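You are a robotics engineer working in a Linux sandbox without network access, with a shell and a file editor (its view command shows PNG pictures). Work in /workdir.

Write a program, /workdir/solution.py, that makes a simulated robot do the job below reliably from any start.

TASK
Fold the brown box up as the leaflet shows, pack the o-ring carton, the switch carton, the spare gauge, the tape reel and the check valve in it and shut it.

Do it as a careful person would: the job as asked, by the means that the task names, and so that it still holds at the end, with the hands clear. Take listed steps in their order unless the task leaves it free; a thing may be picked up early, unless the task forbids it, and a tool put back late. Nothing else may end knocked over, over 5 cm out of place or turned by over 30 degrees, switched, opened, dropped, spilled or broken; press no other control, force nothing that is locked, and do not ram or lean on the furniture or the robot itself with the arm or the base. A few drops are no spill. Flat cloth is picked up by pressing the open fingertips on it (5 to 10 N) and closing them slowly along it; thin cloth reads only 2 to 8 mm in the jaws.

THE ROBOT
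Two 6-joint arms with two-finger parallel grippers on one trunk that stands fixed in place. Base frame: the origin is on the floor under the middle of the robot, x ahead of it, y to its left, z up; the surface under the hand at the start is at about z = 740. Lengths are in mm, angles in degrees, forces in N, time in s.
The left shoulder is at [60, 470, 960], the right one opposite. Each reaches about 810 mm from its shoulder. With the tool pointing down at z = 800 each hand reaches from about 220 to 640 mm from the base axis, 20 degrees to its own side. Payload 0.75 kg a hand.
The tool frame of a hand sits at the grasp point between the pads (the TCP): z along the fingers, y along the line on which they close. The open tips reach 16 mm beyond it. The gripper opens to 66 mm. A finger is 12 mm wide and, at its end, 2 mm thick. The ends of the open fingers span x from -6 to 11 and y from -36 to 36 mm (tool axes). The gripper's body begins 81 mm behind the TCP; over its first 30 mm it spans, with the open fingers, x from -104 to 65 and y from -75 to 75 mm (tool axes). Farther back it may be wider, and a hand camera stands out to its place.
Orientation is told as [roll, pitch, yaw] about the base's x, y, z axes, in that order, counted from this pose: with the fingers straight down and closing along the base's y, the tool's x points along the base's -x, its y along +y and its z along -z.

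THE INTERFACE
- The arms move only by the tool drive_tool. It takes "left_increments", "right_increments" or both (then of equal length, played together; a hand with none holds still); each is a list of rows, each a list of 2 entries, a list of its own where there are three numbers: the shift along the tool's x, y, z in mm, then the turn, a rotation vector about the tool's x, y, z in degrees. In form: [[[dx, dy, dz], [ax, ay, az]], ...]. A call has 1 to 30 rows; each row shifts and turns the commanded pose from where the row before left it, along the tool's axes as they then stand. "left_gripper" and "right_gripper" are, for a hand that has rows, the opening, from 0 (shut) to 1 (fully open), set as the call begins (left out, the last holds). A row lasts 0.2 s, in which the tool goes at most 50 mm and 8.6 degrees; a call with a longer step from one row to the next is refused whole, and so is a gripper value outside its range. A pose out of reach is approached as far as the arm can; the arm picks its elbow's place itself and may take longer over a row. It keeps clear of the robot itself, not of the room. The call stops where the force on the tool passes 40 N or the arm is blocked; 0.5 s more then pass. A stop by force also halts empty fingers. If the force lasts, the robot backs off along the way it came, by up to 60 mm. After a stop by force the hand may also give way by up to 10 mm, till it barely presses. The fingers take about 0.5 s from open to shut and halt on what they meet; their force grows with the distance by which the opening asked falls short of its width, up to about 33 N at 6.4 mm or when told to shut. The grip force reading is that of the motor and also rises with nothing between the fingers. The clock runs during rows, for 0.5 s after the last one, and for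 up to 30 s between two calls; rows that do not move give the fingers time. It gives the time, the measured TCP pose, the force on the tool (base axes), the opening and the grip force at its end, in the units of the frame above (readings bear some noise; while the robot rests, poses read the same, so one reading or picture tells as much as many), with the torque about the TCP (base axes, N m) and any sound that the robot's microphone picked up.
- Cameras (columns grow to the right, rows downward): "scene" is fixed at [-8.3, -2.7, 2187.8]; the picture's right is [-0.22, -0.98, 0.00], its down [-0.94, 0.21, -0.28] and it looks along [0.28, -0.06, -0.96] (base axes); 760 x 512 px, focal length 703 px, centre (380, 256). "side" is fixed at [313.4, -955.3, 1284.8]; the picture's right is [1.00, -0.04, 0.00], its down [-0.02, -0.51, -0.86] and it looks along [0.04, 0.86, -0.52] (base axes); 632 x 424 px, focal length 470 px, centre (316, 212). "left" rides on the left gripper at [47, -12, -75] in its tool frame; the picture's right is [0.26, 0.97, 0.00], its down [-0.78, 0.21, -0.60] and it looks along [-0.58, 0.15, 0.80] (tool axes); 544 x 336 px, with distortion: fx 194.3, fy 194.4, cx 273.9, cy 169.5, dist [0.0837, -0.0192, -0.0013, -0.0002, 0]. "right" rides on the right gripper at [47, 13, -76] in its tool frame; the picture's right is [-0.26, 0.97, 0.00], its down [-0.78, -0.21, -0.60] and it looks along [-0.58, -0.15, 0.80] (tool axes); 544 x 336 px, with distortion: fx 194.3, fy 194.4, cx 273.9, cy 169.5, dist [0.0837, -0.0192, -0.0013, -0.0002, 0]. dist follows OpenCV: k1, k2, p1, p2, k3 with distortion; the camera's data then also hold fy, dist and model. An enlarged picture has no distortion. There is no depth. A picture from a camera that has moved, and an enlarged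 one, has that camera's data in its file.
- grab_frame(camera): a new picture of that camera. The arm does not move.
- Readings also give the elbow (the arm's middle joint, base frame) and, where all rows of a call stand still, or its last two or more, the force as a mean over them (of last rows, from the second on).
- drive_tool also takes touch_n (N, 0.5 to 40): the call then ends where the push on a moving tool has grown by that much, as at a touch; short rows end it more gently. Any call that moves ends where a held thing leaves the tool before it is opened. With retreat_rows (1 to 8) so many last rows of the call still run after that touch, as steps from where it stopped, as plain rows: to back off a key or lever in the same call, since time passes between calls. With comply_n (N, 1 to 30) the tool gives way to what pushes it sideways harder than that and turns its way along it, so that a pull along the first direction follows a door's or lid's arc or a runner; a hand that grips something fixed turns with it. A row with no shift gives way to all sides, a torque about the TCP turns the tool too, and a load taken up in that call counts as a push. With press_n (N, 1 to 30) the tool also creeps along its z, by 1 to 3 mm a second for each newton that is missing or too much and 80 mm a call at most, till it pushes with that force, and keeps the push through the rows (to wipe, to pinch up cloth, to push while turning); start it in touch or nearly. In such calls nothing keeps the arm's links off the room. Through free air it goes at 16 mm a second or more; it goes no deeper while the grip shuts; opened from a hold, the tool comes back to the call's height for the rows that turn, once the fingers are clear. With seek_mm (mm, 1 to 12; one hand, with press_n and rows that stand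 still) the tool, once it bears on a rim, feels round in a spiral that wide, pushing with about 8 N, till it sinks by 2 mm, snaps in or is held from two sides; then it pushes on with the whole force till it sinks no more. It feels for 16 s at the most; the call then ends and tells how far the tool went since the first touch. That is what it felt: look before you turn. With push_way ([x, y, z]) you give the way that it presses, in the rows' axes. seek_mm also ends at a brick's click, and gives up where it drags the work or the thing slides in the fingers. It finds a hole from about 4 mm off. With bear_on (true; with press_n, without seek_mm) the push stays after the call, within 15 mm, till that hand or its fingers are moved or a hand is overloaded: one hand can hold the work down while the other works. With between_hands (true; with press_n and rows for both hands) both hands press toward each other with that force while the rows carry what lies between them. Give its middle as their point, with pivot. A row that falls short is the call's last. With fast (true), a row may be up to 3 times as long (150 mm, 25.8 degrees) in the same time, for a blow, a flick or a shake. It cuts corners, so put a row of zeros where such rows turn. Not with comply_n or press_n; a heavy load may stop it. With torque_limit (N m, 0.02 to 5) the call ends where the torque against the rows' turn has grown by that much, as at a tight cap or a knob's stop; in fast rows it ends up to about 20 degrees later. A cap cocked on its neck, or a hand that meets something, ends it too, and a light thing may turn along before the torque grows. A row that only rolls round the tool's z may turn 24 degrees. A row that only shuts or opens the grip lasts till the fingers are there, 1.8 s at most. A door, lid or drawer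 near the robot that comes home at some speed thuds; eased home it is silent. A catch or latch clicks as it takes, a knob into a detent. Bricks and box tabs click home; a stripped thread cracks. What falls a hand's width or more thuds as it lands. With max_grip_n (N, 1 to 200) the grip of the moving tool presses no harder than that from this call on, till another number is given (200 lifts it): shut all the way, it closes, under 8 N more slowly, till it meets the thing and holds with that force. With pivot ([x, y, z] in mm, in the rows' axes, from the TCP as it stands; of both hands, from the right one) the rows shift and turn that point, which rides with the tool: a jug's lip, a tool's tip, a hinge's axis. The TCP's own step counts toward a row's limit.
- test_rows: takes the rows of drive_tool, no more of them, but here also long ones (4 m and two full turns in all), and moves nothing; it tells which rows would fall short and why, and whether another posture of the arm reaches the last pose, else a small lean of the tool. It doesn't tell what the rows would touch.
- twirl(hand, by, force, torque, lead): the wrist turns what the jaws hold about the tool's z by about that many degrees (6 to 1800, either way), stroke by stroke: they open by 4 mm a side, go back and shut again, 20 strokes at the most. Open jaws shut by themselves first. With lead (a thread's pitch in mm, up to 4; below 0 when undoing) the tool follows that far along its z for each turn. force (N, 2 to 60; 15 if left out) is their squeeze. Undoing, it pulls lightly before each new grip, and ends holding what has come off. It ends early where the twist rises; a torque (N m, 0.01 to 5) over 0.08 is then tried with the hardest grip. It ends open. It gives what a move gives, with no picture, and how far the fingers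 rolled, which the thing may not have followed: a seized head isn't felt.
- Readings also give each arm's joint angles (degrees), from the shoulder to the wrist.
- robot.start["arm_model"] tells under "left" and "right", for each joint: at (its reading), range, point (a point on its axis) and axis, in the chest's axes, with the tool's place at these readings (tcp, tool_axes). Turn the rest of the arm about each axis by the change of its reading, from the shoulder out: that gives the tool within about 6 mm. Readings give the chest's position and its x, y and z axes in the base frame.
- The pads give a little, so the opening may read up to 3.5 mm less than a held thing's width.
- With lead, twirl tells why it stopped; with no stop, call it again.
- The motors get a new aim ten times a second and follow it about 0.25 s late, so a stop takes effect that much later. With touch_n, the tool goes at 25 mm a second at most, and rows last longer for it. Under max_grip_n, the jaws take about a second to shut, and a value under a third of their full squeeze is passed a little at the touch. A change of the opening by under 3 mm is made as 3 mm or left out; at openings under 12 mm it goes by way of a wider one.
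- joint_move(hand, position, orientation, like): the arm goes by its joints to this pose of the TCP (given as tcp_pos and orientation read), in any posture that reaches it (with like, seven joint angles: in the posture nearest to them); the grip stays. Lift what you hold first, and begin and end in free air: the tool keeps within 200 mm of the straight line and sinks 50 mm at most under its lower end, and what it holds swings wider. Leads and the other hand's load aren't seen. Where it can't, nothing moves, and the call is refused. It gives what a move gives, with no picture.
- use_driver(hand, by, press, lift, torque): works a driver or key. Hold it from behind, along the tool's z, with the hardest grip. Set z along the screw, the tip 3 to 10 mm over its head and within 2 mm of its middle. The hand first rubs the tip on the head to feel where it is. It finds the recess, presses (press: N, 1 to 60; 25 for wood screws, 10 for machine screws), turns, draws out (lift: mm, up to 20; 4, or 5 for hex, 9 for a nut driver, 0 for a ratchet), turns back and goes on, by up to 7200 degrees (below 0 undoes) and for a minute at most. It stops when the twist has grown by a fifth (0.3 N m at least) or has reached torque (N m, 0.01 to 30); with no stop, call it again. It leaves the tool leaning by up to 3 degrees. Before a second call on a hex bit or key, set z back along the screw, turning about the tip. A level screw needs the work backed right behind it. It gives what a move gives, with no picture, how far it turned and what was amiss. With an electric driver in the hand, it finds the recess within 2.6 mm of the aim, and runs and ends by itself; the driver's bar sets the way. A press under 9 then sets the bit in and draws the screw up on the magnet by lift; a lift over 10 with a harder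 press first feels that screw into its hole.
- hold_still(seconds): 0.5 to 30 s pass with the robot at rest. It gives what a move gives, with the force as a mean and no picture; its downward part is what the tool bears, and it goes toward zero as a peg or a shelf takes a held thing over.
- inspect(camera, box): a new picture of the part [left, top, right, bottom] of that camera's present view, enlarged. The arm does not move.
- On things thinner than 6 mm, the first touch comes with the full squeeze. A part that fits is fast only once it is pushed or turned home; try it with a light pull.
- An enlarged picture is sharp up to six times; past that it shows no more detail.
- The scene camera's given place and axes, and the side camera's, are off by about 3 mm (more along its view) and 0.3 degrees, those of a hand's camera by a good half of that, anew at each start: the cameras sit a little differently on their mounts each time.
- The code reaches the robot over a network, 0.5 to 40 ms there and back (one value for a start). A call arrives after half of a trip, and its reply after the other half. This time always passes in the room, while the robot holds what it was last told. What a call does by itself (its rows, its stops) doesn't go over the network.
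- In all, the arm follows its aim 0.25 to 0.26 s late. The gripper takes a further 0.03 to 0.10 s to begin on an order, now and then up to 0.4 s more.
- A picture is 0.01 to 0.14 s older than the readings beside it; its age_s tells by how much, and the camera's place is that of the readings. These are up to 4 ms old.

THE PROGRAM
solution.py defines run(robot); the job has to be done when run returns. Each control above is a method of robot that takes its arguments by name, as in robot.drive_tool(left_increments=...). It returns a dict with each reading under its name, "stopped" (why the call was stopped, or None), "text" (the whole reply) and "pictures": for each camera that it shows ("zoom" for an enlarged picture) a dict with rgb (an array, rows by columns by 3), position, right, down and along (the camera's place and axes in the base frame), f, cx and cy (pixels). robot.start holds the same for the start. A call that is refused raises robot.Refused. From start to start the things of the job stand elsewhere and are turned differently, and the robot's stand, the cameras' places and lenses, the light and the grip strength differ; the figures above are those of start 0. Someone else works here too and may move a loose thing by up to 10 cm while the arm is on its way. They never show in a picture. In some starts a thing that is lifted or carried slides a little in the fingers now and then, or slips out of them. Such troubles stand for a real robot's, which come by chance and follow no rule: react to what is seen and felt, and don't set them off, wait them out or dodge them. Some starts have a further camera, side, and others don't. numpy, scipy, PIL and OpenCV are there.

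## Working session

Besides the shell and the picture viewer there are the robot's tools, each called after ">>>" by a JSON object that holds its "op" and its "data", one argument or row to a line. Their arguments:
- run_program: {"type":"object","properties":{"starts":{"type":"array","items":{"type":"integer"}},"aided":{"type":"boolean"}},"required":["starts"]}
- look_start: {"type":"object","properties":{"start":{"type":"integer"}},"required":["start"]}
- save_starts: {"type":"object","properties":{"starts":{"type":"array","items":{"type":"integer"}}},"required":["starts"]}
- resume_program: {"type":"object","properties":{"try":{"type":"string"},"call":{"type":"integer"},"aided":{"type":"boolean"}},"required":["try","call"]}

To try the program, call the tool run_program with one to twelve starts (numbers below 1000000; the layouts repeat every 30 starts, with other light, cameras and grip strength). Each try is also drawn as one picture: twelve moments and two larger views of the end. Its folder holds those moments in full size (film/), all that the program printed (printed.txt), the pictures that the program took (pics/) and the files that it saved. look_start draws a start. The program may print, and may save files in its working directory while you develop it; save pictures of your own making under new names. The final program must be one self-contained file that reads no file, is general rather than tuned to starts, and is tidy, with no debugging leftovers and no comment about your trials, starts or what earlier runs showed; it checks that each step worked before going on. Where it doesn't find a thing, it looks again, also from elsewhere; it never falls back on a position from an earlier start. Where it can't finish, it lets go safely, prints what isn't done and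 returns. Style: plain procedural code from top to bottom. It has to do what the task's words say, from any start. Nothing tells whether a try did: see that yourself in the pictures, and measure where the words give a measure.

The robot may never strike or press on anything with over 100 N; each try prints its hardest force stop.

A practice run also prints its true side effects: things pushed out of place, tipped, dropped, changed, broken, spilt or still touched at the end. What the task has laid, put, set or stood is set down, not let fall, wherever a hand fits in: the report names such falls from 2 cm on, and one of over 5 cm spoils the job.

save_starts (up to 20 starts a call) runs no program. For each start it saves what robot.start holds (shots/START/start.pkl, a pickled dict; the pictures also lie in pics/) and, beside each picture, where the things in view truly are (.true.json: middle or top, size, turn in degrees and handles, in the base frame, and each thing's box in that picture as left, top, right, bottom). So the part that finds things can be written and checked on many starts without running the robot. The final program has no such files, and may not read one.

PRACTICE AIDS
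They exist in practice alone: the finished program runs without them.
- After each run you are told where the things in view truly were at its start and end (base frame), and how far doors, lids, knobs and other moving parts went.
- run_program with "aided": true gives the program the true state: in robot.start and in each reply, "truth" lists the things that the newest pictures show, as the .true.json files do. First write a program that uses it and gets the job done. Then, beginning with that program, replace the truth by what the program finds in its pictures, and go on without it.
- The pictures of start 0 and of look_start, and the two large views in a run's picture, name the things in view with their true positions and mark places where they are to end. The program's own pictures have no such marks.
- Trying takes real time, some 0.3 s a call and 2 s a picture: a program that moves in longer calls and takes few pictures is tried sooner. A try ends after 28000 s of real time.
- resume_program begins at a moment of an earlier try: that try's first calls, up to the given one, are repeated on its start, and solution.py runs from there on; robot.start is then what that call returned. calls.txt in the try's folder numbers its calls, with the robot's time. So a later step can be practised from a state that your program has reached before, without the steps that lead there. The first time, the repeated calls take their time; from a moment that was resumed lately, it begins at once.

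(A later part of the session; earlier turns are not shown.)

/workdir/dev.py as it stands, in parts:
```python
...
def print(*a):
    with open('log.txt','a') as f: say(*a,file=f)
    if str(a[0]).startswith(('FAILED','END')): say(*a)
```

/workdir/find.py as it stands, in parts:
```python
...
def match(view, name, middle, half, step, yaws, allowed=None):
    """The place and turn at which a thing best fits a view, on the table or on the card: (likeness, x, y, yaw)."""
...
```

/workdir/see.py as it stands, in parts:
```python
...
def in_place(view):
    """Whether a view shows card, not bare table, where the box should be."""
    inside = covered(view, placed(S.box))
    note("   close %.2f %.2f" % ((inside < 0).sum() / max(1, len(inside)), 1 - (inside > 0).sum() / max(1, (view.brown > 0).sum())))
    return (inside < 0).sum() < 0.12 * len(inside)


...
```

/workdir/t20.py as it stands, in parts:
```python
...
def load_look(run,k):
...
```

```bash
cd /workdir; cat find.py pack.py; cat t14.py; cat tools.py; cat lab.py
```

```text
# Each thing: length, width and height, and how it looks from above (colour, then a rectangle or a disc).
CLOTH, CARD, WHITE, PRINT = (74, 100, 98), (85, 70, 38), (195, 198, 163), (142, 146, 115)
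THINGS = {
    "tape reel": ((52, 52, 17), [((46, 81, 124), 0, 0, 26), (WHITE, 0, 0, 19), ((45, 50, 37), 0, 0, 6.5)]),
    "o-ring carton": ((60, 40, 20), [((140, 45, 29), -30, -20, 30, 20), (WHITE, -27, 1, 27, 17),
                                     (PRINT, -24, 5, 24, 13), ((167, 110, 85), -22, -12, 22, -5)]),
    "spare gauge": ((42, 42, 22), [((130, 115, 50), 18, -5, 35, 5), ((35, 40, 32), 0, 0, 21), ((182, 187, 158), 0, 0, 19)]),
    "switch carton": ((65, 30, 20), [((37, 110, 45), -32.5, -15, 32.5, 15), (WHITE, -29.5, 0, 29.5, 12.5),
                                     (PRINT, -26, 3, 26, 9), ((103, 148, 92), -9, -9, 9, -4)]),
    "check valve": ((68, 24, 20), [((50, 80, 105), -34, -7, 34, 7), ((112, 122, 94), -31, -7.5, 31, 7.5),
                                   ((127, 136, 104), -20, -12, 20, 12), (WHITE, -15, -7, 15, 7), (PRINT, -13, -3, 13, 3)]),
}


def hues(rgb):
    """Lightness and two colour differences, on which the light's strength and cast are only offsets."""
    red, green, blue = cv2.split(np.log(rgb.astype(np.float32) + 20))
    return cv2.merge([0.3 * (red + green + blue), 1.5 * (red - green), 0.75 * (red + green) - 1.5 * blue])


def is_cloth(rgb):
    red, green, blue = cv2.split(rgb.astype(np.float32))
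    return (blue > 1.12 * red) & (green > 1.1 * red) & (blue > 0.8 * green) & (blue < 1.25 * green) & (blue > 35)


def from_above(view, image, z, step, middle=(500, 0), half=(400, 700)):
    """An image of a view laid out on a level plane; also the x and y of its rows and columns."""
    xs, ys = (np.arange(m - h, m + h, step) for m, h in zip(middle, half))
    grid = np.stack([*np.meshgrid(xs, ys, indexing="ij"), np.full((len(xs), len(ys)), z)], -1)
    pixels = project(view.picture, view.camera, grid.reshape(-1, 3)).reshape(len(xs), len(ys), 2)
    return cv2.remap(image, pixels.astype(np.float32), None, cv2.INTER_LINEAR), xs, ys


def outside(shape, points):
    """How far points lie outside a rectangle or a disc."""
    if len(shape) == 3:
        return np.linalg.norm(points - shape[:2], axis=-1) - shape[2]
    return np.maximum(shape[:2] - points, points - shape[2:]).max(-1)


def body(name, x, y, yaw):
    """Points all through a thing that lies at this place."""
    grid = np.mgrid[-36:37:4, -28:29:4].reshape(2, -1).T.astype(float)
    grid = grid[np.min([outside(shape, grid) for _, *shape in THINGS[name][1]], 0) <= 1.5]
    points = np.vstack([np.insert(grid, 2, z, 1) for z in (8, THINGS[name][0][2] + 2)])
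    return points @ rot_z(np.radians(yaw)).T + [x, y, TABLE]


def painted(name, yaw, step, ground):
    """A thing as it looks from above, and the weight of each pixel of that."""
    n = int(44 / step)
    grid = np.mgrid[-n:n + 1, -n:n + 1].transpose(1, 2, 0) * step @ rot_z(np.radians(yaw))[:2, :2]
    image, nearest = np.zeros((2 * n + 1, 2 * n + 1, 3)) + ground, np.inf
    for colour, *shape in THINGS[name][1]:
        image += np.clip(0.5 - outside(shape, grid) / (1.5 * step), 0, 1)[..., None] * (colour - image)
        nearest = np.minimum(nearest, outside(shape, grid))
    return hues(image), np.interp(nearest, (0, 1, 6, 7), (1, 0.5, 0.5, 0))


def likeness(image, pattern, weight):
    """How like a pattern an image is at each place, 1 at the most."""
    def total(a, b):
        return cv2.matchTemplate(a, b.astype(np.float32), cv2.TM_CCORR)
    weight = weight / weight.sum()
    mean = (pattern * weight[..., None]).sum((0, 1))
    means = np.dstack([total(plane, weight) for plane in cv2.split(image)])
    spread, wanted = total((image * image).sum(2), weight) - (means * means).sum(2), (((pattern - mean) ** 2).sum(2) * weight).sum()
    return (total(image, (pattern - mean) * weight[..., None]) / np.sqrt(wanted * np.maximum(spread, 0.3 * wanted))
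            - (means - mean) ** 2 @ [0.2, 0.6, 0.6])


def match(view, name, middle, half, step, yaws, allowed=None):
    """The place and turn at which a thing best fits a view, on the table or on the card: (likeness, x, y, yaw)."""
    rgb, n, best = view.picture["rgb"], int(44 / step), (-1.0, 0, 0, 0)
    cloth = rgb[is_cloth(rgb)]
    for floor, ground in ((0, CLOTH), (3, CARD)):
        image, xs, ys = from_above(view, rgb, TABLE + floor + THINGS[name][0][2], step, middle, np.add(half, 44))
        image = hues(image * (CLOTH / np.median(cloth, 0) if len(cloth) > 500 else 1.0))
        places = np.meshgrid(xs[n:-n], ys[n:-n], indexing="ij")
        free = (floor_at(places) == floor) & (allowed(*places) if allowed else True)
        for yaw in ([0] if name == "tape reel" else yaws) if free.any() else []:
            _, value, _, (column, row) = cv2.minMaxLoc(likeness(image, *painted(name, yaw, step, ground)) * free)
            best = max(best, (value, xs[row + n], ys[column + n], yaw))
    return best


def floor_at(place):
    """How thick the card is under a place, or under many."""
    points = np.column_stack([np.ravel(place[0]), np.ravel(place[1]), np.zeros(np.size(place[0]))])
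    on = [within(name, (points + TABLE * UP - t) @ R) for name, (R, t) in placed(S.box).items() if R[2, 2] > 0.99 and t[2] < TABLE + 30]
    return 3.0 * np.any(on, 0).reshape(np.shape(place[0]))


def patches(mask, share):
    """The convex hull of those patches of a mask that have at least this share of the largest one's area."""
    _, labels, stats, _ = cv2.connectedComponentsWithStats(mask)
    kept = np.isin(labels, 1 + np.flatnonzero(stats[1:, 4] >= share * stats[1:, 4].max())).astype(np.uint8)
    return cv2.fillConvexPoly(np.zeros_like(kept), cv2.convexHull(cv2.findNonZero(kept)), 1)


def survey(view):
    """Note the table's top, and the leaflet that leans back on it."""
    rgb, xs, ys = from_above(view, view.picture["rgb"], TABLE, 5.0, (560, 0), (440, 800))
    rgb, square = cv2.medianBlur(rgb, 3), np.ones((5, 5))
    cloth = cv2.morphologyEx(is_cloth(rgb).astype(np.uint8), cv2.MORPH_OPEN, square)
    top, (column, row, width, depth) = np.zeros_like(cloth), cv2.boundingRect(patches(cloth, 0.005))
    top[row:row + depth, column:column + width] = 1
    paper = cv2.dilate(top, np.ones((81, 1))) & (rgb.min(2) > 1.15 * np.median(rgb[cloth > 0][:, 2]))
    sheet = patches(cv2.morphologyEx(paper, cv2.MORPH_CLOSE, square), 1.0)
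    rows, columns = (index[::7] for index in np.nonzero(sheet))
    height = 0.75 * (xs[rows] - xs[sheet.argmax(0)[columns]])
    points, eye = np.column_stack([xs[rows], ys[columns], np.full(len(rows), TABLE)]), view.camera[1]
    S.leaflet = (points + (eye - points) * (height / (eye[2] - TABLE))[:, None])[height < 200]
    S.table = SimpleNamespace(xs=xs, ys=ys, front=xs[row], edge=5.0 * cv2.distanceTransform(top & ~sheet, cv2.DIST_L2, 5))


def inland(x, y):
    """How far places are from the table's edges and the leaflet."""
    t = S.table
    return t.edge[np.clip(np.searchsorted(t.xs, x), 0, len(t.xs) - 1), np.clip(np.searchsorted(t.ys, y), 0, len(t.ys) - 1)]


def refine(view, name, found, half):
    """A closer fit of a thing near where it was found."""
    rough = match(view, name, found[1:3], (half, half), 1.5, range(0, 360, 10))
    return match(view, name, rough[1:3], (3, 3), 0.75, rough[3] + np.arange(-8, 9, 2))


def search(view, name):
    """The likeliest place of a thing on the table, apart from where the others are."""
    def allowed(x, y):
        return np.all([np.hypot(x - a, y - b) > 22 for n, (a, b, _) in S.things.items() if n != name] + [inland(x, y) > 0], 0)
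    return match(view, name, (500, 0), (400, 700), 2.5, range(0, 360, 15), allowed)


def find_things():
    """See from above where the things are now; for one that does not show, look with the hands' cameras too."""
    park()
    view, known, S.things = scene_view(), S.things, {}
    for name, place in known.items():
        found = match(view, name, place[:2], (6, 6), 1.5, place[2] + np.arange(-10, 11, 5))
        if found[0] > 0.62:
            S.things[name] = place
    for name in [name for name in THINGS if name not in S.things]:
        found = search(view, name)
        found = refine(scene_view(np.array([*found[1:3], TABLE + 20]), 110), name, found, 20)
        if found[0] > 0.6:
            S.things[name] = found[1:]
    for hand, x, y in [(hand, x, -SENSE[hand] * y) for hand in HANDS for x, y in ((330, 470), (480, 400), (400, 120))]:
        if len(S.things) < len(THINGS):
            drive({hand: swing(hand, (np.array([x, y, 930.0]), lean(SENSE[hand] * 20, 20, 180)))}, {hand: 66}, wait=4)
            view = hand_view(hand)
            for name in [name for name in THINGS if name not in S.things]:
                found = refine(view, name, search(view, name), 10)
                if found[0] > 0.68:
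                    S.things[name] = found[1:]
            park()
    seen_things()


def seen_things():
    pass


def grip_pose(name, place, floor, flip, tilt, side, twist, gap):
    """Fingers astride a thing, so far apart from it; leaning along it by tilt and across it by side."""
    _, width, height = THINGS[name][0]
    across = rot_z(np.radians(place[2] + twist + flip))[:, 1]
    R = turn(np.cross(across, UP), side) @ turn(across, tilt) @ frame(-UP, across)
    width = min(66, width + gap + (0 if name in ("tape reel", "spare gauge") else 0.4 * abs(twist)))
    low = 4 + abs(R[2]) @ [5.5, width / 2, 0]
    return np.array([*place[:2], TABLE + floor + height / 2]) + R[:, 2] * (height / 2 - low) / -R[2, 2], R, width


def grips(name, exact):
    """Ways to grip a thing, each with how much it is disliked; exact ones tell how it lies in the fingers."""
    x, y, yaw = S.things[name]
    twists = {"tape reel": range(0, 180, 15), "spare gauge": (-30, -15, 0, 15, 30)}.get(name, (0,) if exact else (-25, 0, 25))
    price = {"tape reel": 0, "spare gauge": 1 / 60}.get(name, 1 / 18)
    return [((tilt / 35) ** 2 + (side / 9) ** 2 + (price * twist) ** 2, hand, flip, tilt, side, twist)
            for hand in HANDS if np.linalg.norm(SHOULDER[hand][:2] - (x, y)) < 760
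            for flip in (0, 180) for tilt in (-40, -30, -20, -10, 0, 10, 20, 30, 40) for side in (-8, 0, 8) for twist in twists]


def plan_carry(name, targets, exact):
    """The best way to take a thing to one of some places (dislike, x, y, yaw): cost, hand, grip, place."""
    obstacles, start = [around(name), (card_points(S.box), 1, 8)], S.things[name]

    def taking(hand, *way):
        pose = grip_pose(name, start, floor, *way, 26)
        return [raised(pose, 70), raised(pose, 35), pose]
    floor, best = floor_at(start), (np.inf, None, None, None)
    for cost, (hand, flip, tilt, side, twist) in ranked(grips(name, exact), taking, obstacles, 4)[:12]:
        def putting(hand, x, y, yaw):
            pose = grip_pose(name, (x, y, yaw - twist), 3, flip, tilt, 0, twist, 8)
            return [raised(pose, 70), raised(pose, 35), pose]
        more, (_, x, y, yaw) = ranked([(dislike, hand, *place) for dislike, *place in targets], putting, obstacles)[0]
        best = min(best, (cost + more, hand, (flip, tilt, side, twist), (x, y, yaw - twist)), key=lambda b: b[0])
    return best


def carry(name, plan, height):
    """Take a thing up and set it down elsewhere; False if it was not where it had been seen, or got away."""
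    _, hand, (flip, tilt, side, twist), target = plan
    width, floor = THINGS[name][0][1], floor_at(S.things[name])
    note("carry", name, round(plan[0], 2), hand, plan[2], np.array(target))
    p, R, gap = grip_pose(name, S.things[name], floor, flip, tilt, side, twist, 26)
    park([other(hand)])
    go({hand: (p - 30 * R[:, 2] + 40 * UP, R, 66)})
    found = refine(hand_view(hand), name, (0, *S.things[name]), 25)
    shift, spin = np.subtract(found[1:3], S.things[name][:2]), (found[3] - S.things[name][2] + 90) % 180 - 90
    note("  seen", round(found[0], 2), shift, spin)
    if found[0] < 0.6 or np.linalg.norm(shift) > 15 or abs(spin) > 20:
        del S.things[name]
        return False
    place = (*found[1:3], S.things.pop(name)[2] + spin)
    p, R, gap = grip_pose(name, place, floor, flip, tilt, side, twist, 26)
    move(hand, (p + 30 * UP, R), pace=12, grip=gap)
    settle(hand)
    move(hand, p, pace=6)
    settle(hand, 1.5, 1)
    move(hand, grip=0, wait=7, max_grip_n=16)
    show(hand, "gripped")

    def holding():
        return width - 6 < opening(hand) < gap - 3
    if holding():
        q, Q, _ = grip_pose(name, target, floor_at(target), flip, tilt, 0, twist, 0)
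        move(hand, p + 10 * UP, p + height * UP, pace=10, wait=0)
        way = swing(hand, (q + height * UP, Q), 3)
        drive({hand: [(np.array([*point[:2], p[2] + height]), axes, push) for point, axes, push in way]}, wait=3)
        show(hand, "over")
    if not holding():
        move(hand, grip=gap, wait=3, max_grip_n=200)
        rise(hand)
        return False
    settle(hand)
    move(hand, q + 15 * UP, pace=10, wait=0)
    move(hand, q, (q, None, -2 * UP), pace=4)
    show(hand, "down")
    move(hand, (q, None, REST), grip=min(66, width + 8), wait=4)
    move(hand, q + 25 * UP, pace=8, wait=0)
    rise(hand)
    S.things[name] = target
    return True


def footprint(boxes):
    """The faces of the hull round the blank as it lies in these ways."""
    corners = [np.array(PANELS[name][3]) @ R[:2, :2].T + t[:2] for box in boxes for name, (R, t) in placed(box).items()]
    return ConvexHull(np.vstack(corners)).equations


def free_places(name, zone):
    """Places where a thing can wait outside a zone, lying along the line to the nearer shoulder."""
    grid = np.mgrid[280:641:30, -580:581:20].reshape(2, -1).T.astype(float)
    apart = np.min([np.linalg.norm(grid - place[:2], axis=1) for n, place in S.things.items() if n != name] + [np.full(len(grid), 200.0)], 0)
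    margins, places = np.column_stack([(grid @ zone[:, :2].T + zone[:, 2]).max(1), apart, inland(*grid.T)]), []
    for (x, y), (clear, apart, edge) in zip(grid, margins):
        away = [x, y] - SHOULDER[HANDS[int(y < 0)]][:2]
        dislike = (shortfall(clear, 70, 110) + shortfall(apart, 75, 110) + shortfall(edge, 35, 70)
                   + ((np.linalg.norm(away) - 400) / 200) ** 2 + np.hypot(*np.subtract((x, y), S.things[name][:2])) / 500)
        places += [(dislike, x, y, np.degrees(np.arctan2(away[1], away[0])) + flip) for flip in (0, 180)]
    return sorted(places)[:12]


def box_places(name):
    """Places in the box for a thing, in the row that is nearer to the hand on its side."""
    group, across = ROWS[name]
    length = 56 if name == "spare gauge" else THINGS[name][0][0]
    rows = (73 - length / 2, length / 2 - 62)
    row = rows[int((group == "left") != (np.cos(np.radians(S.box["yaw"])) > 0))]
    others, places = around(name)[0], []
    for x, y, flip in [(x, y, flip) for y in rows for x in across + np.arange(-96, 97, 6) for flip in (1, -1)]:
        place = (*box_point(x, y - 7 * flip * (name == "spare gauge"))[:2], S.box["yaw"] + 90 * flip)
        if abs(x) + THINGS[name][0][1] / 2 < 76:
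            gap = cKDTree(others).query(body(name, *place))[0].min()
            places.append((abs(x - across) / 12 + 3 * (y != row) + shortfall(gap, 4, 9), *place))
    return sorted(places)[:8]


ROWS = {"tape reel": ("left", -36), "o-ring carton": ("left", 38), "spare gauge": ("right", -46),
        "switch carton": ("right", 6), "check valve": ("right", 52)}
exec(open('/workdir/t5.py').read().split("if __name__")[0])
import sys
class Fake:
    Refused=KeyError
    def __init__(s,start):
        s.start=start; s.r={k:v for k,v in start.items() if k not in('pictures','truth')}; s.r['text']=''; s.r['stopped']=None; s.cmd={}; s.t=0; s.minw=0
    def put(s,h,p,R):
        s.cmd[h]=(p,R); q=inverse(h,p+R@TIP,R)[0]; p,R=forward(h,q+sag_and_play(q)[0])[:2]
        s.r[h+'_tcp_pos']=p-R@TIP; s.r[h+'_orientation']=Rotation.from_matrix(R@DOWN).as_euler('xyz',degrees=True); s.r[h+'_contact_force']=[0,0,20]
    def joint_move(s,hand,position,orientation):
        s.put(hand,np.array(position),Rotation.from_euler('xyz',orientation,degrees=True).as_matrix()@DOWN); s.r['time_s']+=.8; return dict(s.r)
    def drive_tool(s,**a):
        for h in HANDS:
            if h+'_increments' in a:
                p,R=s.cmd[h]; rows=a[h+'_increments']; assert 0<len(rows)<=30
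                for d,w in rows:
                    if np.linalg.norm(d)>50 or np.linalg.norm(w)>8.6: say('LONG ROW',h,np.linalg.norm(d),np.linalg.norm(w),sys._getframe(2).f_code.co_name,sys._getframe(3).f_code.co_name)
                    p=p+R@d; R=R@turn(w,1)
                s.put(h,p,R); n=len(rows)
            if h+'_gripper' in a:
                assert h+'_increments' in a and 0<=a[h+'_gripper']<=1, a[h+'_gripper']
                fn=[sys._getframe(k).f_code.co_name for k in (1,2,3)]
                s.r[h+'_gripper_width']=max(66*a[h+'_gripper'],55 if 'pinch' in fn else THINGS[sys._getframe(3).f_locals['name']][0][1] if fn[2]=='carry' else 8 if 'seat_tabs' in fn else 0)
        s.r['time_s']+=.5+.2*n; return dict(s.r,text='heard: click, click' if 'seat_tabs' in [sys._getframe(k).f_code.co_name for k in (1,2,3)] else '')
def heard(r): pass
def show(*a): pass
def snap(*a,**k): pass
def angles(): return ''
def note(*a):
    if a[0].split()[0] not in ('lack','seen'): say('   ',*[str(x).replace('np.float64','')[:60] for x in a[:5]])
def look_over(*c):
    park()
    for n in c:
        if 'side' in n and S.box[n]>80 and len(c)==3: S.box.update({k:-40 for k in c[1:]}); S.box[n]=91
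def look_close(*a,**k): pass
def find_things(): park()
def hand_view(h): return None
def refine(v,name,found,half): return (.9,*found[1:])
for st in map(int,sys.argv[1:]):
    layout(st); start=pickle.load(open(f'shots/{st}/start.pkl','rb')); begin(Fake(start)); park(); say('=====',st)
    for what,step in STEPS[1:]:
        t0=time.time(); step(); say('##',what,round(S.reply['time_s']),'cpu',round(time.time()-t0))
for f in ('core','box','plan','see','find','ops','pack','lid','main','dev'): exec(open(f'/workdir/{f}.py').read())
import json,time
MOUNT={'left':(turn([-31.15,-23.97,72.4],1),np.array([44.8,-12.55,-91.6])),'right':(turn([-25.64,-33.35,100.78],1),np.array([44.6,12.25,-91.8]))}
def hand_from(h,pic):
    c=camera_of(pic); U,_,V=np.linalg.svd(c[0]@MOUNT[h][0].T); R=U@V; return c[1]-R@MOUNT[h][1],R
S.setbacks=0; S.chance=np.random.default_rng(1)
print=say
def lab_pinch(name,P,G,H,loop):
    cost,(hand,*way)=plan_pinch(name); a=7
    W=WIDTH[name]; span=min(66,W+a+5); flat=-np.degrees(3/(W+a))
    fix=np.eye(3)
    def at(angle,width,push,h=0):
        p,R,_=pinch_pose(name,*way,angle,width); tip=pinch_pose(name,*way,angle,0)[0]
        return tip+fix@(p-tip),fix@R,-push*UP-h*crease(name)[1]
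    def rolled():
        y=where(hand)[1][:,1]; o=crease(name)[1]; y=y*np.sign(y@o); return np.degrees(np.arcsin(y[2]))
    def state(tag,x):
        th=true_angles().get(name,0); ph=rolled(); w=opening(hand); d=np.radians(th-ph); f=np.radians(ph)
        ae=(w-W*np.cos(d)+1.5*np.sin(f))/np.cos(f)
        p,R=where(hand); point,out,up,along=crease(name); tip=p-R[:,1]*np.sign(R[:,1]@out)*w/2
        G0=pinch_pose(name,*way,x,0)[1]; err=np.degrees(rotvec(G0.T@R)); b=TR['brown box']
        return '%s ph%.1f th%.1f w%.1f g%.1f a%.1f ov%.1f sl%.1f tw%.1f tip(%.1f,%.1f) F%s box%.1f'%(tag,ph,th,w,S.reply[hand+'_grasp_force'],ae,W*np.sin(d)-ae*np.sin(f)-1.5*np.cos(f),err[1],err[2],(tip-point)@out,tip[2]-TABLE,np.round(S.reply[hand+'_contact_force']).astype(int),(np.array(b['centre'])-box_point(0,0))@out)
    go({hand:(*raised(at(flat,span,0),30)[:2],span)})
    look_close(hand,low=name)
    move(hand,raised(at(flat,span,0),6),pace=8); settle(hand)
    th0=true_angles().get(name,0); cmd=flat-.2; es=[]
    move(hand,at(cmd,span,0),at(cmd,span,16),pace=4)
    for _ in range(3):
        e=rolled()-flat; es.append(e)
        if e<0.45: break
        cmd-=e; move(hand,at(cmd,span,16))
    move(hand,grip=25,wait=5,max_grip_n=11); width=opening(hand); e=rolled()-flat
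    print('   ',state('shut',flat)); top=0
    if width>W-6:
        push=min(P,49-S.reply[hand+'_contact_force'][2])
        for x in (2,9,17,26,35,44):
            move(hand,at(x,width-x/12,push*(1-0.3*(x/46)**3),H),pace=8,wait=0,max_grip_n=G if x>2 else 11)
            print('   ',state('r%d'%x,x)); top=max(top,true_angles().get(name,0))
            if opening(hand)<W-12: break
            push=min(P,push+33-S.reply[hand+'_contact_force'][2])
            if loop: fix=turn(np.degrees(rotvec(pinch_pose(name,*way,x,0)[1]@where(hand)[1].T)),.8)@fix
    ok=opening(hand)>W-12; w=opening(hand); fix=np.eye(3)
    p=S.arm[hand].goal[0]
    move(hand,(p+3*UP,None,REST),grip=min(66,opening(hand)+10),pace=6,wait=1)
    move(hand,raised(at(15,66,0),12),raised(at(5,66,0),60),grip=66,pace=12,wait=0)
    th=true_angles().get(name,0)
    print('LAB',name,'near' if name[-1] in '+-' and name==pair(name[:-1])[1] else 'far',dict(P=P,G=G,H=H,loop=loop,way=[hand]+way,th0=round(th0,1),es=[round(float(x),1) for x in es],e=round(float(e),1),w0=round(width-W-a,1),ok=int(ok),w=round(w-W,1),top=top,th=round(th,1)))
    S.box[name]=th
    return ok
def lab(robot):
    import traceback
    S.reply=robot.start; note_mounts(robot.start); heard(robot.start); begin(Counted(robot))
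    rng=np.random.default_rng(int(abs(robot.start['left_tcp_pos'][0])*10))
    try:
        calibrate(); clear_table()
        for name in (pair('wing')[0],pair('side')[0],pair('side')[1],pair('wing')[1],'flap'):
            for k in range(4):
                if S.reply['time_s']>500: return
                bring(station(name),lambda:plan_pinch(name))
                par=(int(rng.choice([22,30])),int(rng.choice([14,18])),int(rng.choice([0,4])),int(rng.choice([0,1])))
                ok=attempt(lab_pinch,name,*par); look_over()
                if ok or true_angles().get(name,0)>2: break
    except Exception as e: print(traceback.format_exc(limit=-3)); print('FAILED',e)
```

```bash
cd /workdir; python3 - <<'E'
import glob,re,collections
d=collections.defaultdict(list)
for f in glob.glob('runs/063_*/log.txt'):
    for l in open(f):
        m=re.match(r'(pinch|bend|ear|squeeze|carry) (.*?) ([\d.]+) (left|right|\()',l) or re.match(r'(roll|lift|lid)() ([\d.]+) ',l)
        if m: d[m.group(1)+' '+m.group(2)[:4]].append(float(m.group(3)))
for k,v in d.items(): v=sorted(v); print(k,len(v),v[len(v)//2],v[-6:])
E
grep -h "####\|FAILED" runs/063_start{6,15}/log.txt
```

```text
carry swit 15 0.55 [0.66, 0.7, 0.72, 1.28, 1.76, 151.73]
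carry tape 9 0.0 [0.0, 0.0, 0.27, 0.42, 0.52, 0.57]
pinch side 62 0.07 [1.25, 1.26, 1.29, 1.3, 1.37, 1.81]
bend side 22 1.02 [1.1, 1.1, 1.11, 1.11, 1.11, 1.11]
ear fron 22 1.73 [1.78, 1.79, 1.8, 1.8, 1.82, 1.84]
squeeze fron 22 0.84 [0.85, 0.85, 0.85, 0.85, 0.86, 0.87]
ear back 22 1.79 [1.82, 1.86, 1.88, 1.89, 1.89, 1.93]
squeeze back 22 0.91 [0.93, 0.93, 0.93, 0.94, 0.94, 0.94]
pinch inne 26 0.5 [1.25, 1.44, 1.74, 1.75, 2.16, 2.72]
roll  16 0.92 [198.06, 202.17, 203.09, 203.22, 204.54, 204.89]
pinch wing 100 0.8 [1.74, 1.77, 1.78, 1.81, 1.89, 2.06]
bend wing 10 1.3 [1.25, 1.3, 1.3, 1.31, 1.32, 1.38]
pinch flap 8 0.01 [0.01, 0.01, 0.01, 0.01, 0.01, 0.02]
bend flap 5 1.83 [1.2, 1.61, 1.83, 1.92, 1.93]
carry o-ri 11 0.18 [0.18, 0.27, 0.3, 0.31, 0.39, 0.48]
carry spar 12 0.61 [0.61, 0.62, 0.87, 1.13, 1.15, 122.13]
carry chec 13 0.62 [0.74, 0.75, 1.12, 1.21, 14.75, 135.49]
lift  5 1.04 [0.99, 1.01, 1.04, 1.04, 1.13]
lid  17 0.07 [112.01, 112.11, 112.18, 112.32, 115.82, 126.07]
pinch was  8 3.0 [2.0, 3.0, 3.0, 3.0, 3.0, 3.0]
#### done finding the blank t=76 real 105 
#### done raising the sides t=452 real 653 S+=93 BE+=-42 FE+=-42 BE-=-37 FE-=-37 S-=91
#### done turning the ears in t=970 real 1358 S+=88 BE+=96 FE+=95 BE-=95 FE-=94 S-=89
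#### done locking the front wall t=1106 real 1553 S+=90 BE+=95 FE+=90 BE-=94 inner=89 rim=91 front=90 FE-=90 S-=90
#### done creasing the lid's wings and flap t=1594 real 2230 flap=65 W+=97 S+=90 W-=91 BE+=94 FE+=90 BE-=94 inner=89 rim=90 front=90 FE-=90 S-=90
#### done packing t=1822 real 2512 flap=65 W+=97 S+=90 W-=91 BE+=94 FE+=90 BE-=94 inner=89 rim=90 front=90 FE-=90 S-=90
#### done shutting the lid t=1934 real 2726 lid=95 flap=85 W+=97 back=88 S+=90 W-=91 BE+=90 FE+=90 BE-=90 inner=89 rim=90 front=90 FE-=90 S-=90
#### done finding the blank t=75 real 105 
#### done raising the sides t=575 real 797 FE+=-39 S+=90 BE+=-38 FE-=-36 S-=90 BE-=-36
#### done turning the ears in t=1096 real 1524 FE+=95 S+=87 BE+=95 FE-=94 S-=89 BE-=94
#### done locking the front wall t=1222 real 1715 FE+=90 front=90 S+=90 rim=91 inner=88 BE+=95 FE-=90 S-=90 BE-=94
#### done creasing the lid's wings and flap t=1709 real 2378 FE+=90 front=90 S+=90 rim=95 inner=85 BE+=94 W+=97 FE-=90 S-=90 BE-=93 flap=64 W-=90
#### done packing t=1987 real 2751 FE+=90 front=90 S+=90 rim=95 inner=85 BE+=94 W+=97 FE-=90 S-=90 BE-=93 flap=64 W-=90
#### done shutting the lid t=2100 real 2971 FE+=90 front=90 S+=90 rim=94 inner=85 BE+=90 W+=97 FE-=90 back=88 S-=90 BE-=90 lid=95 flap=85 W-=90
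```

```bash
cd /workdir; grep -n -B3 -A8 "^carry.* \(1[0-9][0-9]\.[0-9]*\|14.75\) " runs/063_*/log.txt | cut -c1-230 | head -80
```

```text
runs/063_start7/log.txt-178-look47 s 133 [] err [-9.  -7.3 -0.8] inner=11(17)
runs/063_start7/log.txt-179-   cover 0.97
runs/063_start7/log.txt-180-things ta [430 560  14][ 7 -3] o- [452 454 196][ 3 -6] sp [ 520 -420    6][-5 -3] sw MISSING ch [ 654 -270  296][-8 -6]
runs/063_start7/log.txt:181:carry spare gauge 122.13 right (0, 10, 0, 0) [340.  420.  169.9]
runs/063_start7/log.txt-182-  seen 0.87 [-2.  -0.5] -0.20344790169183113
runs/063_start7/log.txt-183-gripped r d [-1.3 -1.5 -0.7] rot [-0.3  0.2 -0.3] F [-0.2  0.1  2.2] w 41.0 14.8 | inner=17 rim=2 front=2 FE-=94 FE+=93 box [ 559. -608.  743. -127.]
runs/063_start7/log.txt-184-over r d [ -82.5 -313.5  -12.5] rot [ 0.8 -0.3 -0.3] F [0.3 0.3 0.1] w 41.0 15.4 | 
runs/063_start7/log.txt-185-  !! right hand out of reach, approached as far as the arm can: row 1 (row 1: joint 2 at its end (1 is at the shoulder); short by 9.0 mm and 2.0 degrees)
runs/063_start7/log.txt-186-carry was stopped: a pose is out of reach
runs/063_start7/log.txt-187-things ta [430 560  14][ 7 -3] o- [452 454 196][ 3 -6] sp [252 100 172][ 0 -2] sw MISSING ch [ 654 -270  296][-8 -6]
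runs/063_start7/log.txt-188-carry spare gauge 1.13 left (180, 10, 0, 0) [340.  420.  169.9]
runs/063_start7/log.txt-189-  seen 0.9 [1. 1.] 0
--
runs/063_start7/log.txt-191-over l d [-0.6 -0.6 -1.9] rot [ 0.1 -0.2  0.2] F [ 2.5 -0.9 -2.1] w 41.0 15.2 | 
runs/063_start7/log.txt-192-down l d [-1.5  1.2 -1.1] rot [0.2 0.2 0.2] F [0.6 0.6 2.7] w 41.0 14.9 | 
runs/063_start7/log.txt-193-things ta [430 560  14][ 7 -3] o- [452 454 196][ 3 -6] sp [340 420 170][ 6 -4] sw MISSING ch [ 654 -270  296][-8 -6]
runs/063_start7/log.txt:194:carry check valve 135.49 right (180, 40, 0, 25) [550.  400.  -33.1]
runs/063_start7/log.txt-195-  seen 0.84 [ 2.5 -0.5] 2
runs/063_start7/log.txt-196-gripped r d [ 1.4 -1.  -0.9] rot [ 0.2 -0.4 -0.6] F [-3.7 -2.2  1.8] w 23.5 15.1 | 
runs/063_start7/log.txt-197-  !! right hand out of reach, approached as far as the arm can: row 15 (row 15: joint 2 at its end (1 is at the shoulder); short by 11.0 mm and 1.0 degrees)
runs/063_start7/log.txt-198-carry was stopped: a pose is out of reach
runs/063_start7/log.txt-199-things ta [430 560  14][ 7 -3] o- [452 454 196][ 3 -6] sp [340 420 170][ 6 -4] sw MISSING ch [530 -19 342][-4 -6]
runs/063_start7/log.txt:200:carry check valve 14.75 left (0, -30, -8, 0) [580.  400.   -7.7]
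runs/063_start7/log.txt-201-  seen 0.85 [-0.5  0.2] 0
runs/063_start7/log.txt-202-gripped l d [ 1.7 -0.5  0.7] rot [-0.2 -0.1  0.2] F [-2.8  2.7  1.5] w 23.5 13.6 | 
runs/063_start7/log.txt-203-over l d [-1.1  4.1 -2.8] rot [0.2 0.4 0.1] F [ 3.  -0.5 -2.9] w 23.5 13.4 | 
runs/063_start7/log.txt-204-down l d [ 3.1 -1.7  3.2] rot [ 0.1 -0.4 -0. ] F [1.6 0.3 5.3] w 23.5 13.3 | 
runs/063_start7/log.txt-205-things ta [430 560  14][ 7 -3] o- [452 454 196][ 3 -6] sp [340 420 170][ 6 -4] sw MISSING ch [580 400  -8][-2 -5]
runs/063_start7/log.txt-206-drag [372.  10. 180.] {'left': ('left', 0, -110, -20, 45, 0), 'right': ('right', 0, 220, -20, 45, 0)}
runs/063_start7/log.txt-207-  !! left hand out of reach, approached as far as the arm can: row 9 (row 9: joint 2 at its end (1 is at the shoulder); short by 5.0 mm and 0.0 degrees)
runs/063_start7/log.txt-208-drag was stopped: a pose is out of reach
--
runs/063_start7/log.txt-265-look59 s 129 [] err [-9.1 -6.1 -0.2] inner=0(50)
runs/063_start7/log.txt-266-   cover 0.86
runs/063_start7/log.txt-267-things ta [430 560  14][ 7 -3] o- [452 454 196][ 3 -6] sp [340 420 170][ 6 -4] sw [ 418 -453  242][-7 -3] ch [580 400  -8][-2 -5]
runs/063_start7/log.txt:268:carry switch carton 151.73 right (0, 30, 0, 0) [550.  500.  183.5]
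runs/063_start7/log.txt-269-  seen 0.86 [-1.2  1. ] 0
runs/063_start7/log.txt-270-gripped r d [-2.1  0.8 -1.4] rot [ 0.4  0.6 -0.5] F [0.1 0.4 2.1] w 29.3 13.4 | inner=37 rim=-2 front=-1 BE+=94 box [ 581. -628.  742. -130.]
runs/063_start7/log.txt-271-  !! right hand out of reach, approached as far as the arm can: row 26 (row 26: joint 2 at its end (1 is at the shoulder); short by 7.0 mm and 2.0 degrees)
runs/063_start7/log.txt-272-carry was stopped: a pose is out of reach
runs/063_start7/log.txt-273-things ta [430 560  14][ 7 -3] o- [452 454 196][ 3 -6] sp [340 420 170][ 6 -4] sw [416  88 174][-2 -4] ch [580 400  -8][-2 -5]
runs/063_start7/log.txt-274-carry switch carton 1.28 left (180, 10, 0, 0) [550.  540.  188.1]
runs/063_start7/log.txt-275-  seen 0.91 [1.8 0.2] 0
runs/063_start7/log.txt-276-gripped l d [-0.6  0.9 -2. ] rot [ 0.3  0.1 -0.1] F [ 1.2 -0.6  3.2] w 29.3 13.0 | 
```

```bash
cd /workdir; cat t20.py | head -40; grep -n "^look" runs/063_start6/log.txt | tail -12; grep -n "^look" runs/063_start15/log.txt | tail -8;  grep -n "^look" runs/063_start0/log.txt | tail -24 | head -8
```

```text
exec(open('/workdir/tools.py').read())
import glob,re,sys,os
def pictures(run):
    calls=[int(l.split()[0]) for l in open(f'runs/{run}/calls.txt') if l.split()[-1] in('inspect','grab_frame')]
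    pics=[p for p in sorted(glob.glob(f'runs/{run}/pics/*.png'),key=lambda p:int(os.path.basename(p).split('_')[0])) if not os.path.basename(p).startswith('000')]
    return calls,pics
def load_look(run,k):
    box,ta,cams,n=pickle.load(open(f'runs/{run}/look{k:02d}.pkl','rb')); calls,pics=pictures(run); assert len(calls)==len(pics),(len(calls),len(pics))
    cand=[p for c,p in zip(calls,pics) if c<=n][-len(cams):]; views=[]
    for p,(h,c) in zip(cand,cams):
        pic={k:np.array(v) if isinstance(v,list) else v for k,v in json.load(open(p[:-3]+'json')).items()}; pic['rgb']=cv2.imread(p)[...,::-1].copy()
        hulls=[]
        if h:
            q,R=c[1]-0,None; U,_,V=np.linalg.svd(c[0]@MOUNT[h][0].T); R=U@V; hulls=hand_hulls(c[1]-R@MOUNT[h][1],R,0)[:2]+hand_hulls(c[1]-R@MOUNT[h][1],R,66)[:2]
        v=view_of(pic,c,hulls); v.hand=None; v.who=h; views.append(v)
    line=[l for l in open(f'runs/{run}/log.txt') if l.startswith('look%02d '%k)][0]
    err=np.array([float(x) for x in re.search(r'err \[(.*?)\]',line)[1].split()])
    true={**flat_box(*(np.array([box[n] for n in POSE])-err)),**ta}
    return box,true,views,err
def seen(*a): pass
if __name__=='__main__':
    run=sys.argv[1]; ks=[int(l[4:].split()[0]) for l in open(f'runs/{run}/log.txt') if re.match(r'look\d+ (s|l|r) ',l)]
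    E0=dict(EDGES)
    for k in ks[8:-4:3]:
        box,true,views,err=load_look(run,k); out=[]
        for mode in (0,1):
            EDGES.update({n:e if mode else e[e[:,6]>0] for n,e in E0.items()})
            S.box=dict(box); ag=fit_box(views,{'x':10,'y':10,'yaw':4},(6,4,3)); out.append((np.array([S.box[n]-box[n] for n in POSE]),sum(ag.values())))
        print(k,views[0].who,'err',err,out,'front %.0f'%box['front'])
326:look74 s 111 [] err [ 2.6 -0.5 -1. ] flap=60(65)
328:look75 s 114 [] err [ 2.7 -0.5 -1. ] flap=60(65)
336:look76 s 104 [] err [ 2.7 -0.5 -1. ] flap=60(65)
338:look77 s 114 [] err [ 2.6 -0.5 -1. ] flap=60(65)
344:look78 lr 56 [-0.   0.1  0.2 -0.2 -0.1  0.2  0.   0.   0.1 -0.1  0.1 -0. ] err [ 2.9 -1.1 -1. ] flap=60(65)
349:look79 s 104 [] err [ 2.6 -1.2 -1.3] back=15(0) lid=8(-1)
351:look80 s 27 [] err [  7.3 -82.8   0.1] back=15(0) lid=8(-1)
353:look81 ss 239 [] err [ 2.7 -3.6 -1.3] back=13(0) lid=5(-1)
355:look82 l 45 [ 0.   0.  -0.  -0.1  0.1 -0.2] err [ 2.8 -3.2 -1.2] back=13(0) lid=5(-1)
369:look83 s 49 [] err [ 4.6 -8.7 -0.4] BE+=96(90) BE-=96(90) lid=90(95) W+=90(97) flap=90(85)
371:look84 s 44 [] err [ 23.5 -25.9 -90.3] BE+=96(90) BE-=96(90) lid=90(95) W+=90(97) flap=90(85)
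373:look85 ss 93 [] err [ 4.4 -8.7 -0.4] BE+=96(90) BE-=96(90) back=94(88) lid=90(95) W+=90(97) flap=68(85)
383:look88 lr 66 [-0.   0.   0.   0.4 -0.   0.2  0.   0.1  0.1  0.   0.2  0.1] err [5.3 3.1 0.5] rim=90(95) inner=90(85) flap=58(64)
388:look89 s 70 [] err [ 4.8  3.5 -0.2] rim=90(94) inner=90(85) back=15(0) lid=8(-1) flap=58(53)
390:look90 s 62 [] err [  10.2 -230.7 -179.3] rim=90(94) inner=90(85) back=15(0) lid=8(-1) flap=58(53)
392:look91 ss 154 [] err [4.1 3.6 0.4] rim=90(94) inner=90(85) back=4(0) lid=8(-1) flap=60(53)
394:look92 l 47 [-0.   0.   0.   0.2  0.1  0.1] err [4.2 3.6 0.4] rim=90(94) inner=90(85) back=4(0) lid=8(-1) flap=60(53)
408:look93 s 31 [] err [6.  2.5 0.1] BE+=94(90) BE-=94(90) rim=90(94) inner=90(85) lid=90(95) W+=90(97) flap=90(85)
410:look94 s 8 [] err [28.3 22.5 90.8] BE+=94(90) BE-=94(90) rim=90(94) inner=90(85) lid=90(95) W+=90(97) flap=90(85)
412:look95 ss 76 [] err [6.5 3.  0.1] BE+=94(90) BE-=94(90) rim=90(94) inner=90(85) lid=90(95) W+=90(97) flap=90(85)
412:look99 s 111 [] err [13.4  2.3  0.2] flap=58(63)
420:look100 s 108 [] err [13.5  2.3  0.2] flap=58(63)
428:look101 s 119 [] err [13.9  2.5  0.1] flap=58(63)
436:look102 s 123 [] err [14.1  2.5  0.1] flap=58(63)
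442:look103 lr 77 [-0.1  0.   0.1  0.  -0.1  0.1  0.   0.1  0.1 -0.   0.1  0.2] err [14.   1.5  0.3] flap=58(63)
447:look104 s 102 [] err [13.3  2.5 -0.6] back=15(0) lid=8(-1) flap=58(52)
449:look105 s 30 [] err [  21.  -257.3 -175.5] back=15(0) lid=8(-1) flap=58(52)
451:look106 ss 179 [] err [13.4  2.4 -0. ] back=10(0) lid=4(-1) flap=48(52)
```

```bash
cd /workdir; cat > t21.py <<'E'
exec(open('/workdir/t20.py').read().split("if __name__")[0])
def note(*a): print(*a,end=' ')
for run,ks in (('063_start6',(78,82)),('063_start15',(88,92)),('063_start0',(103,107))):
    for k in ks:
        try: box,true,views,err=load_look(run,k)
        except Exception as e: print(run,k,e); continue
        S.box=box
        for v in views: print(run,k,v.who,in_place(v))
E
python3 t21.py
```

```text
   close 0.00 0.14 063_start6 78 left True
   close 0.02 0.00 063_start6 78 right True
   close 0.01 0.14 063_start6 82 left True
   close 0.00 0.13 063_start15 88 left True
   close 0.02 0.00 063_start15 88 right True
   close 0.00 0.13 063_start15 92 left True
   close 0.00 0.34 063_start0 103 left True
   close 0.02 0.00 063_start0 103 right True
   close 0.00 0.33 063_start0 107 left True
```

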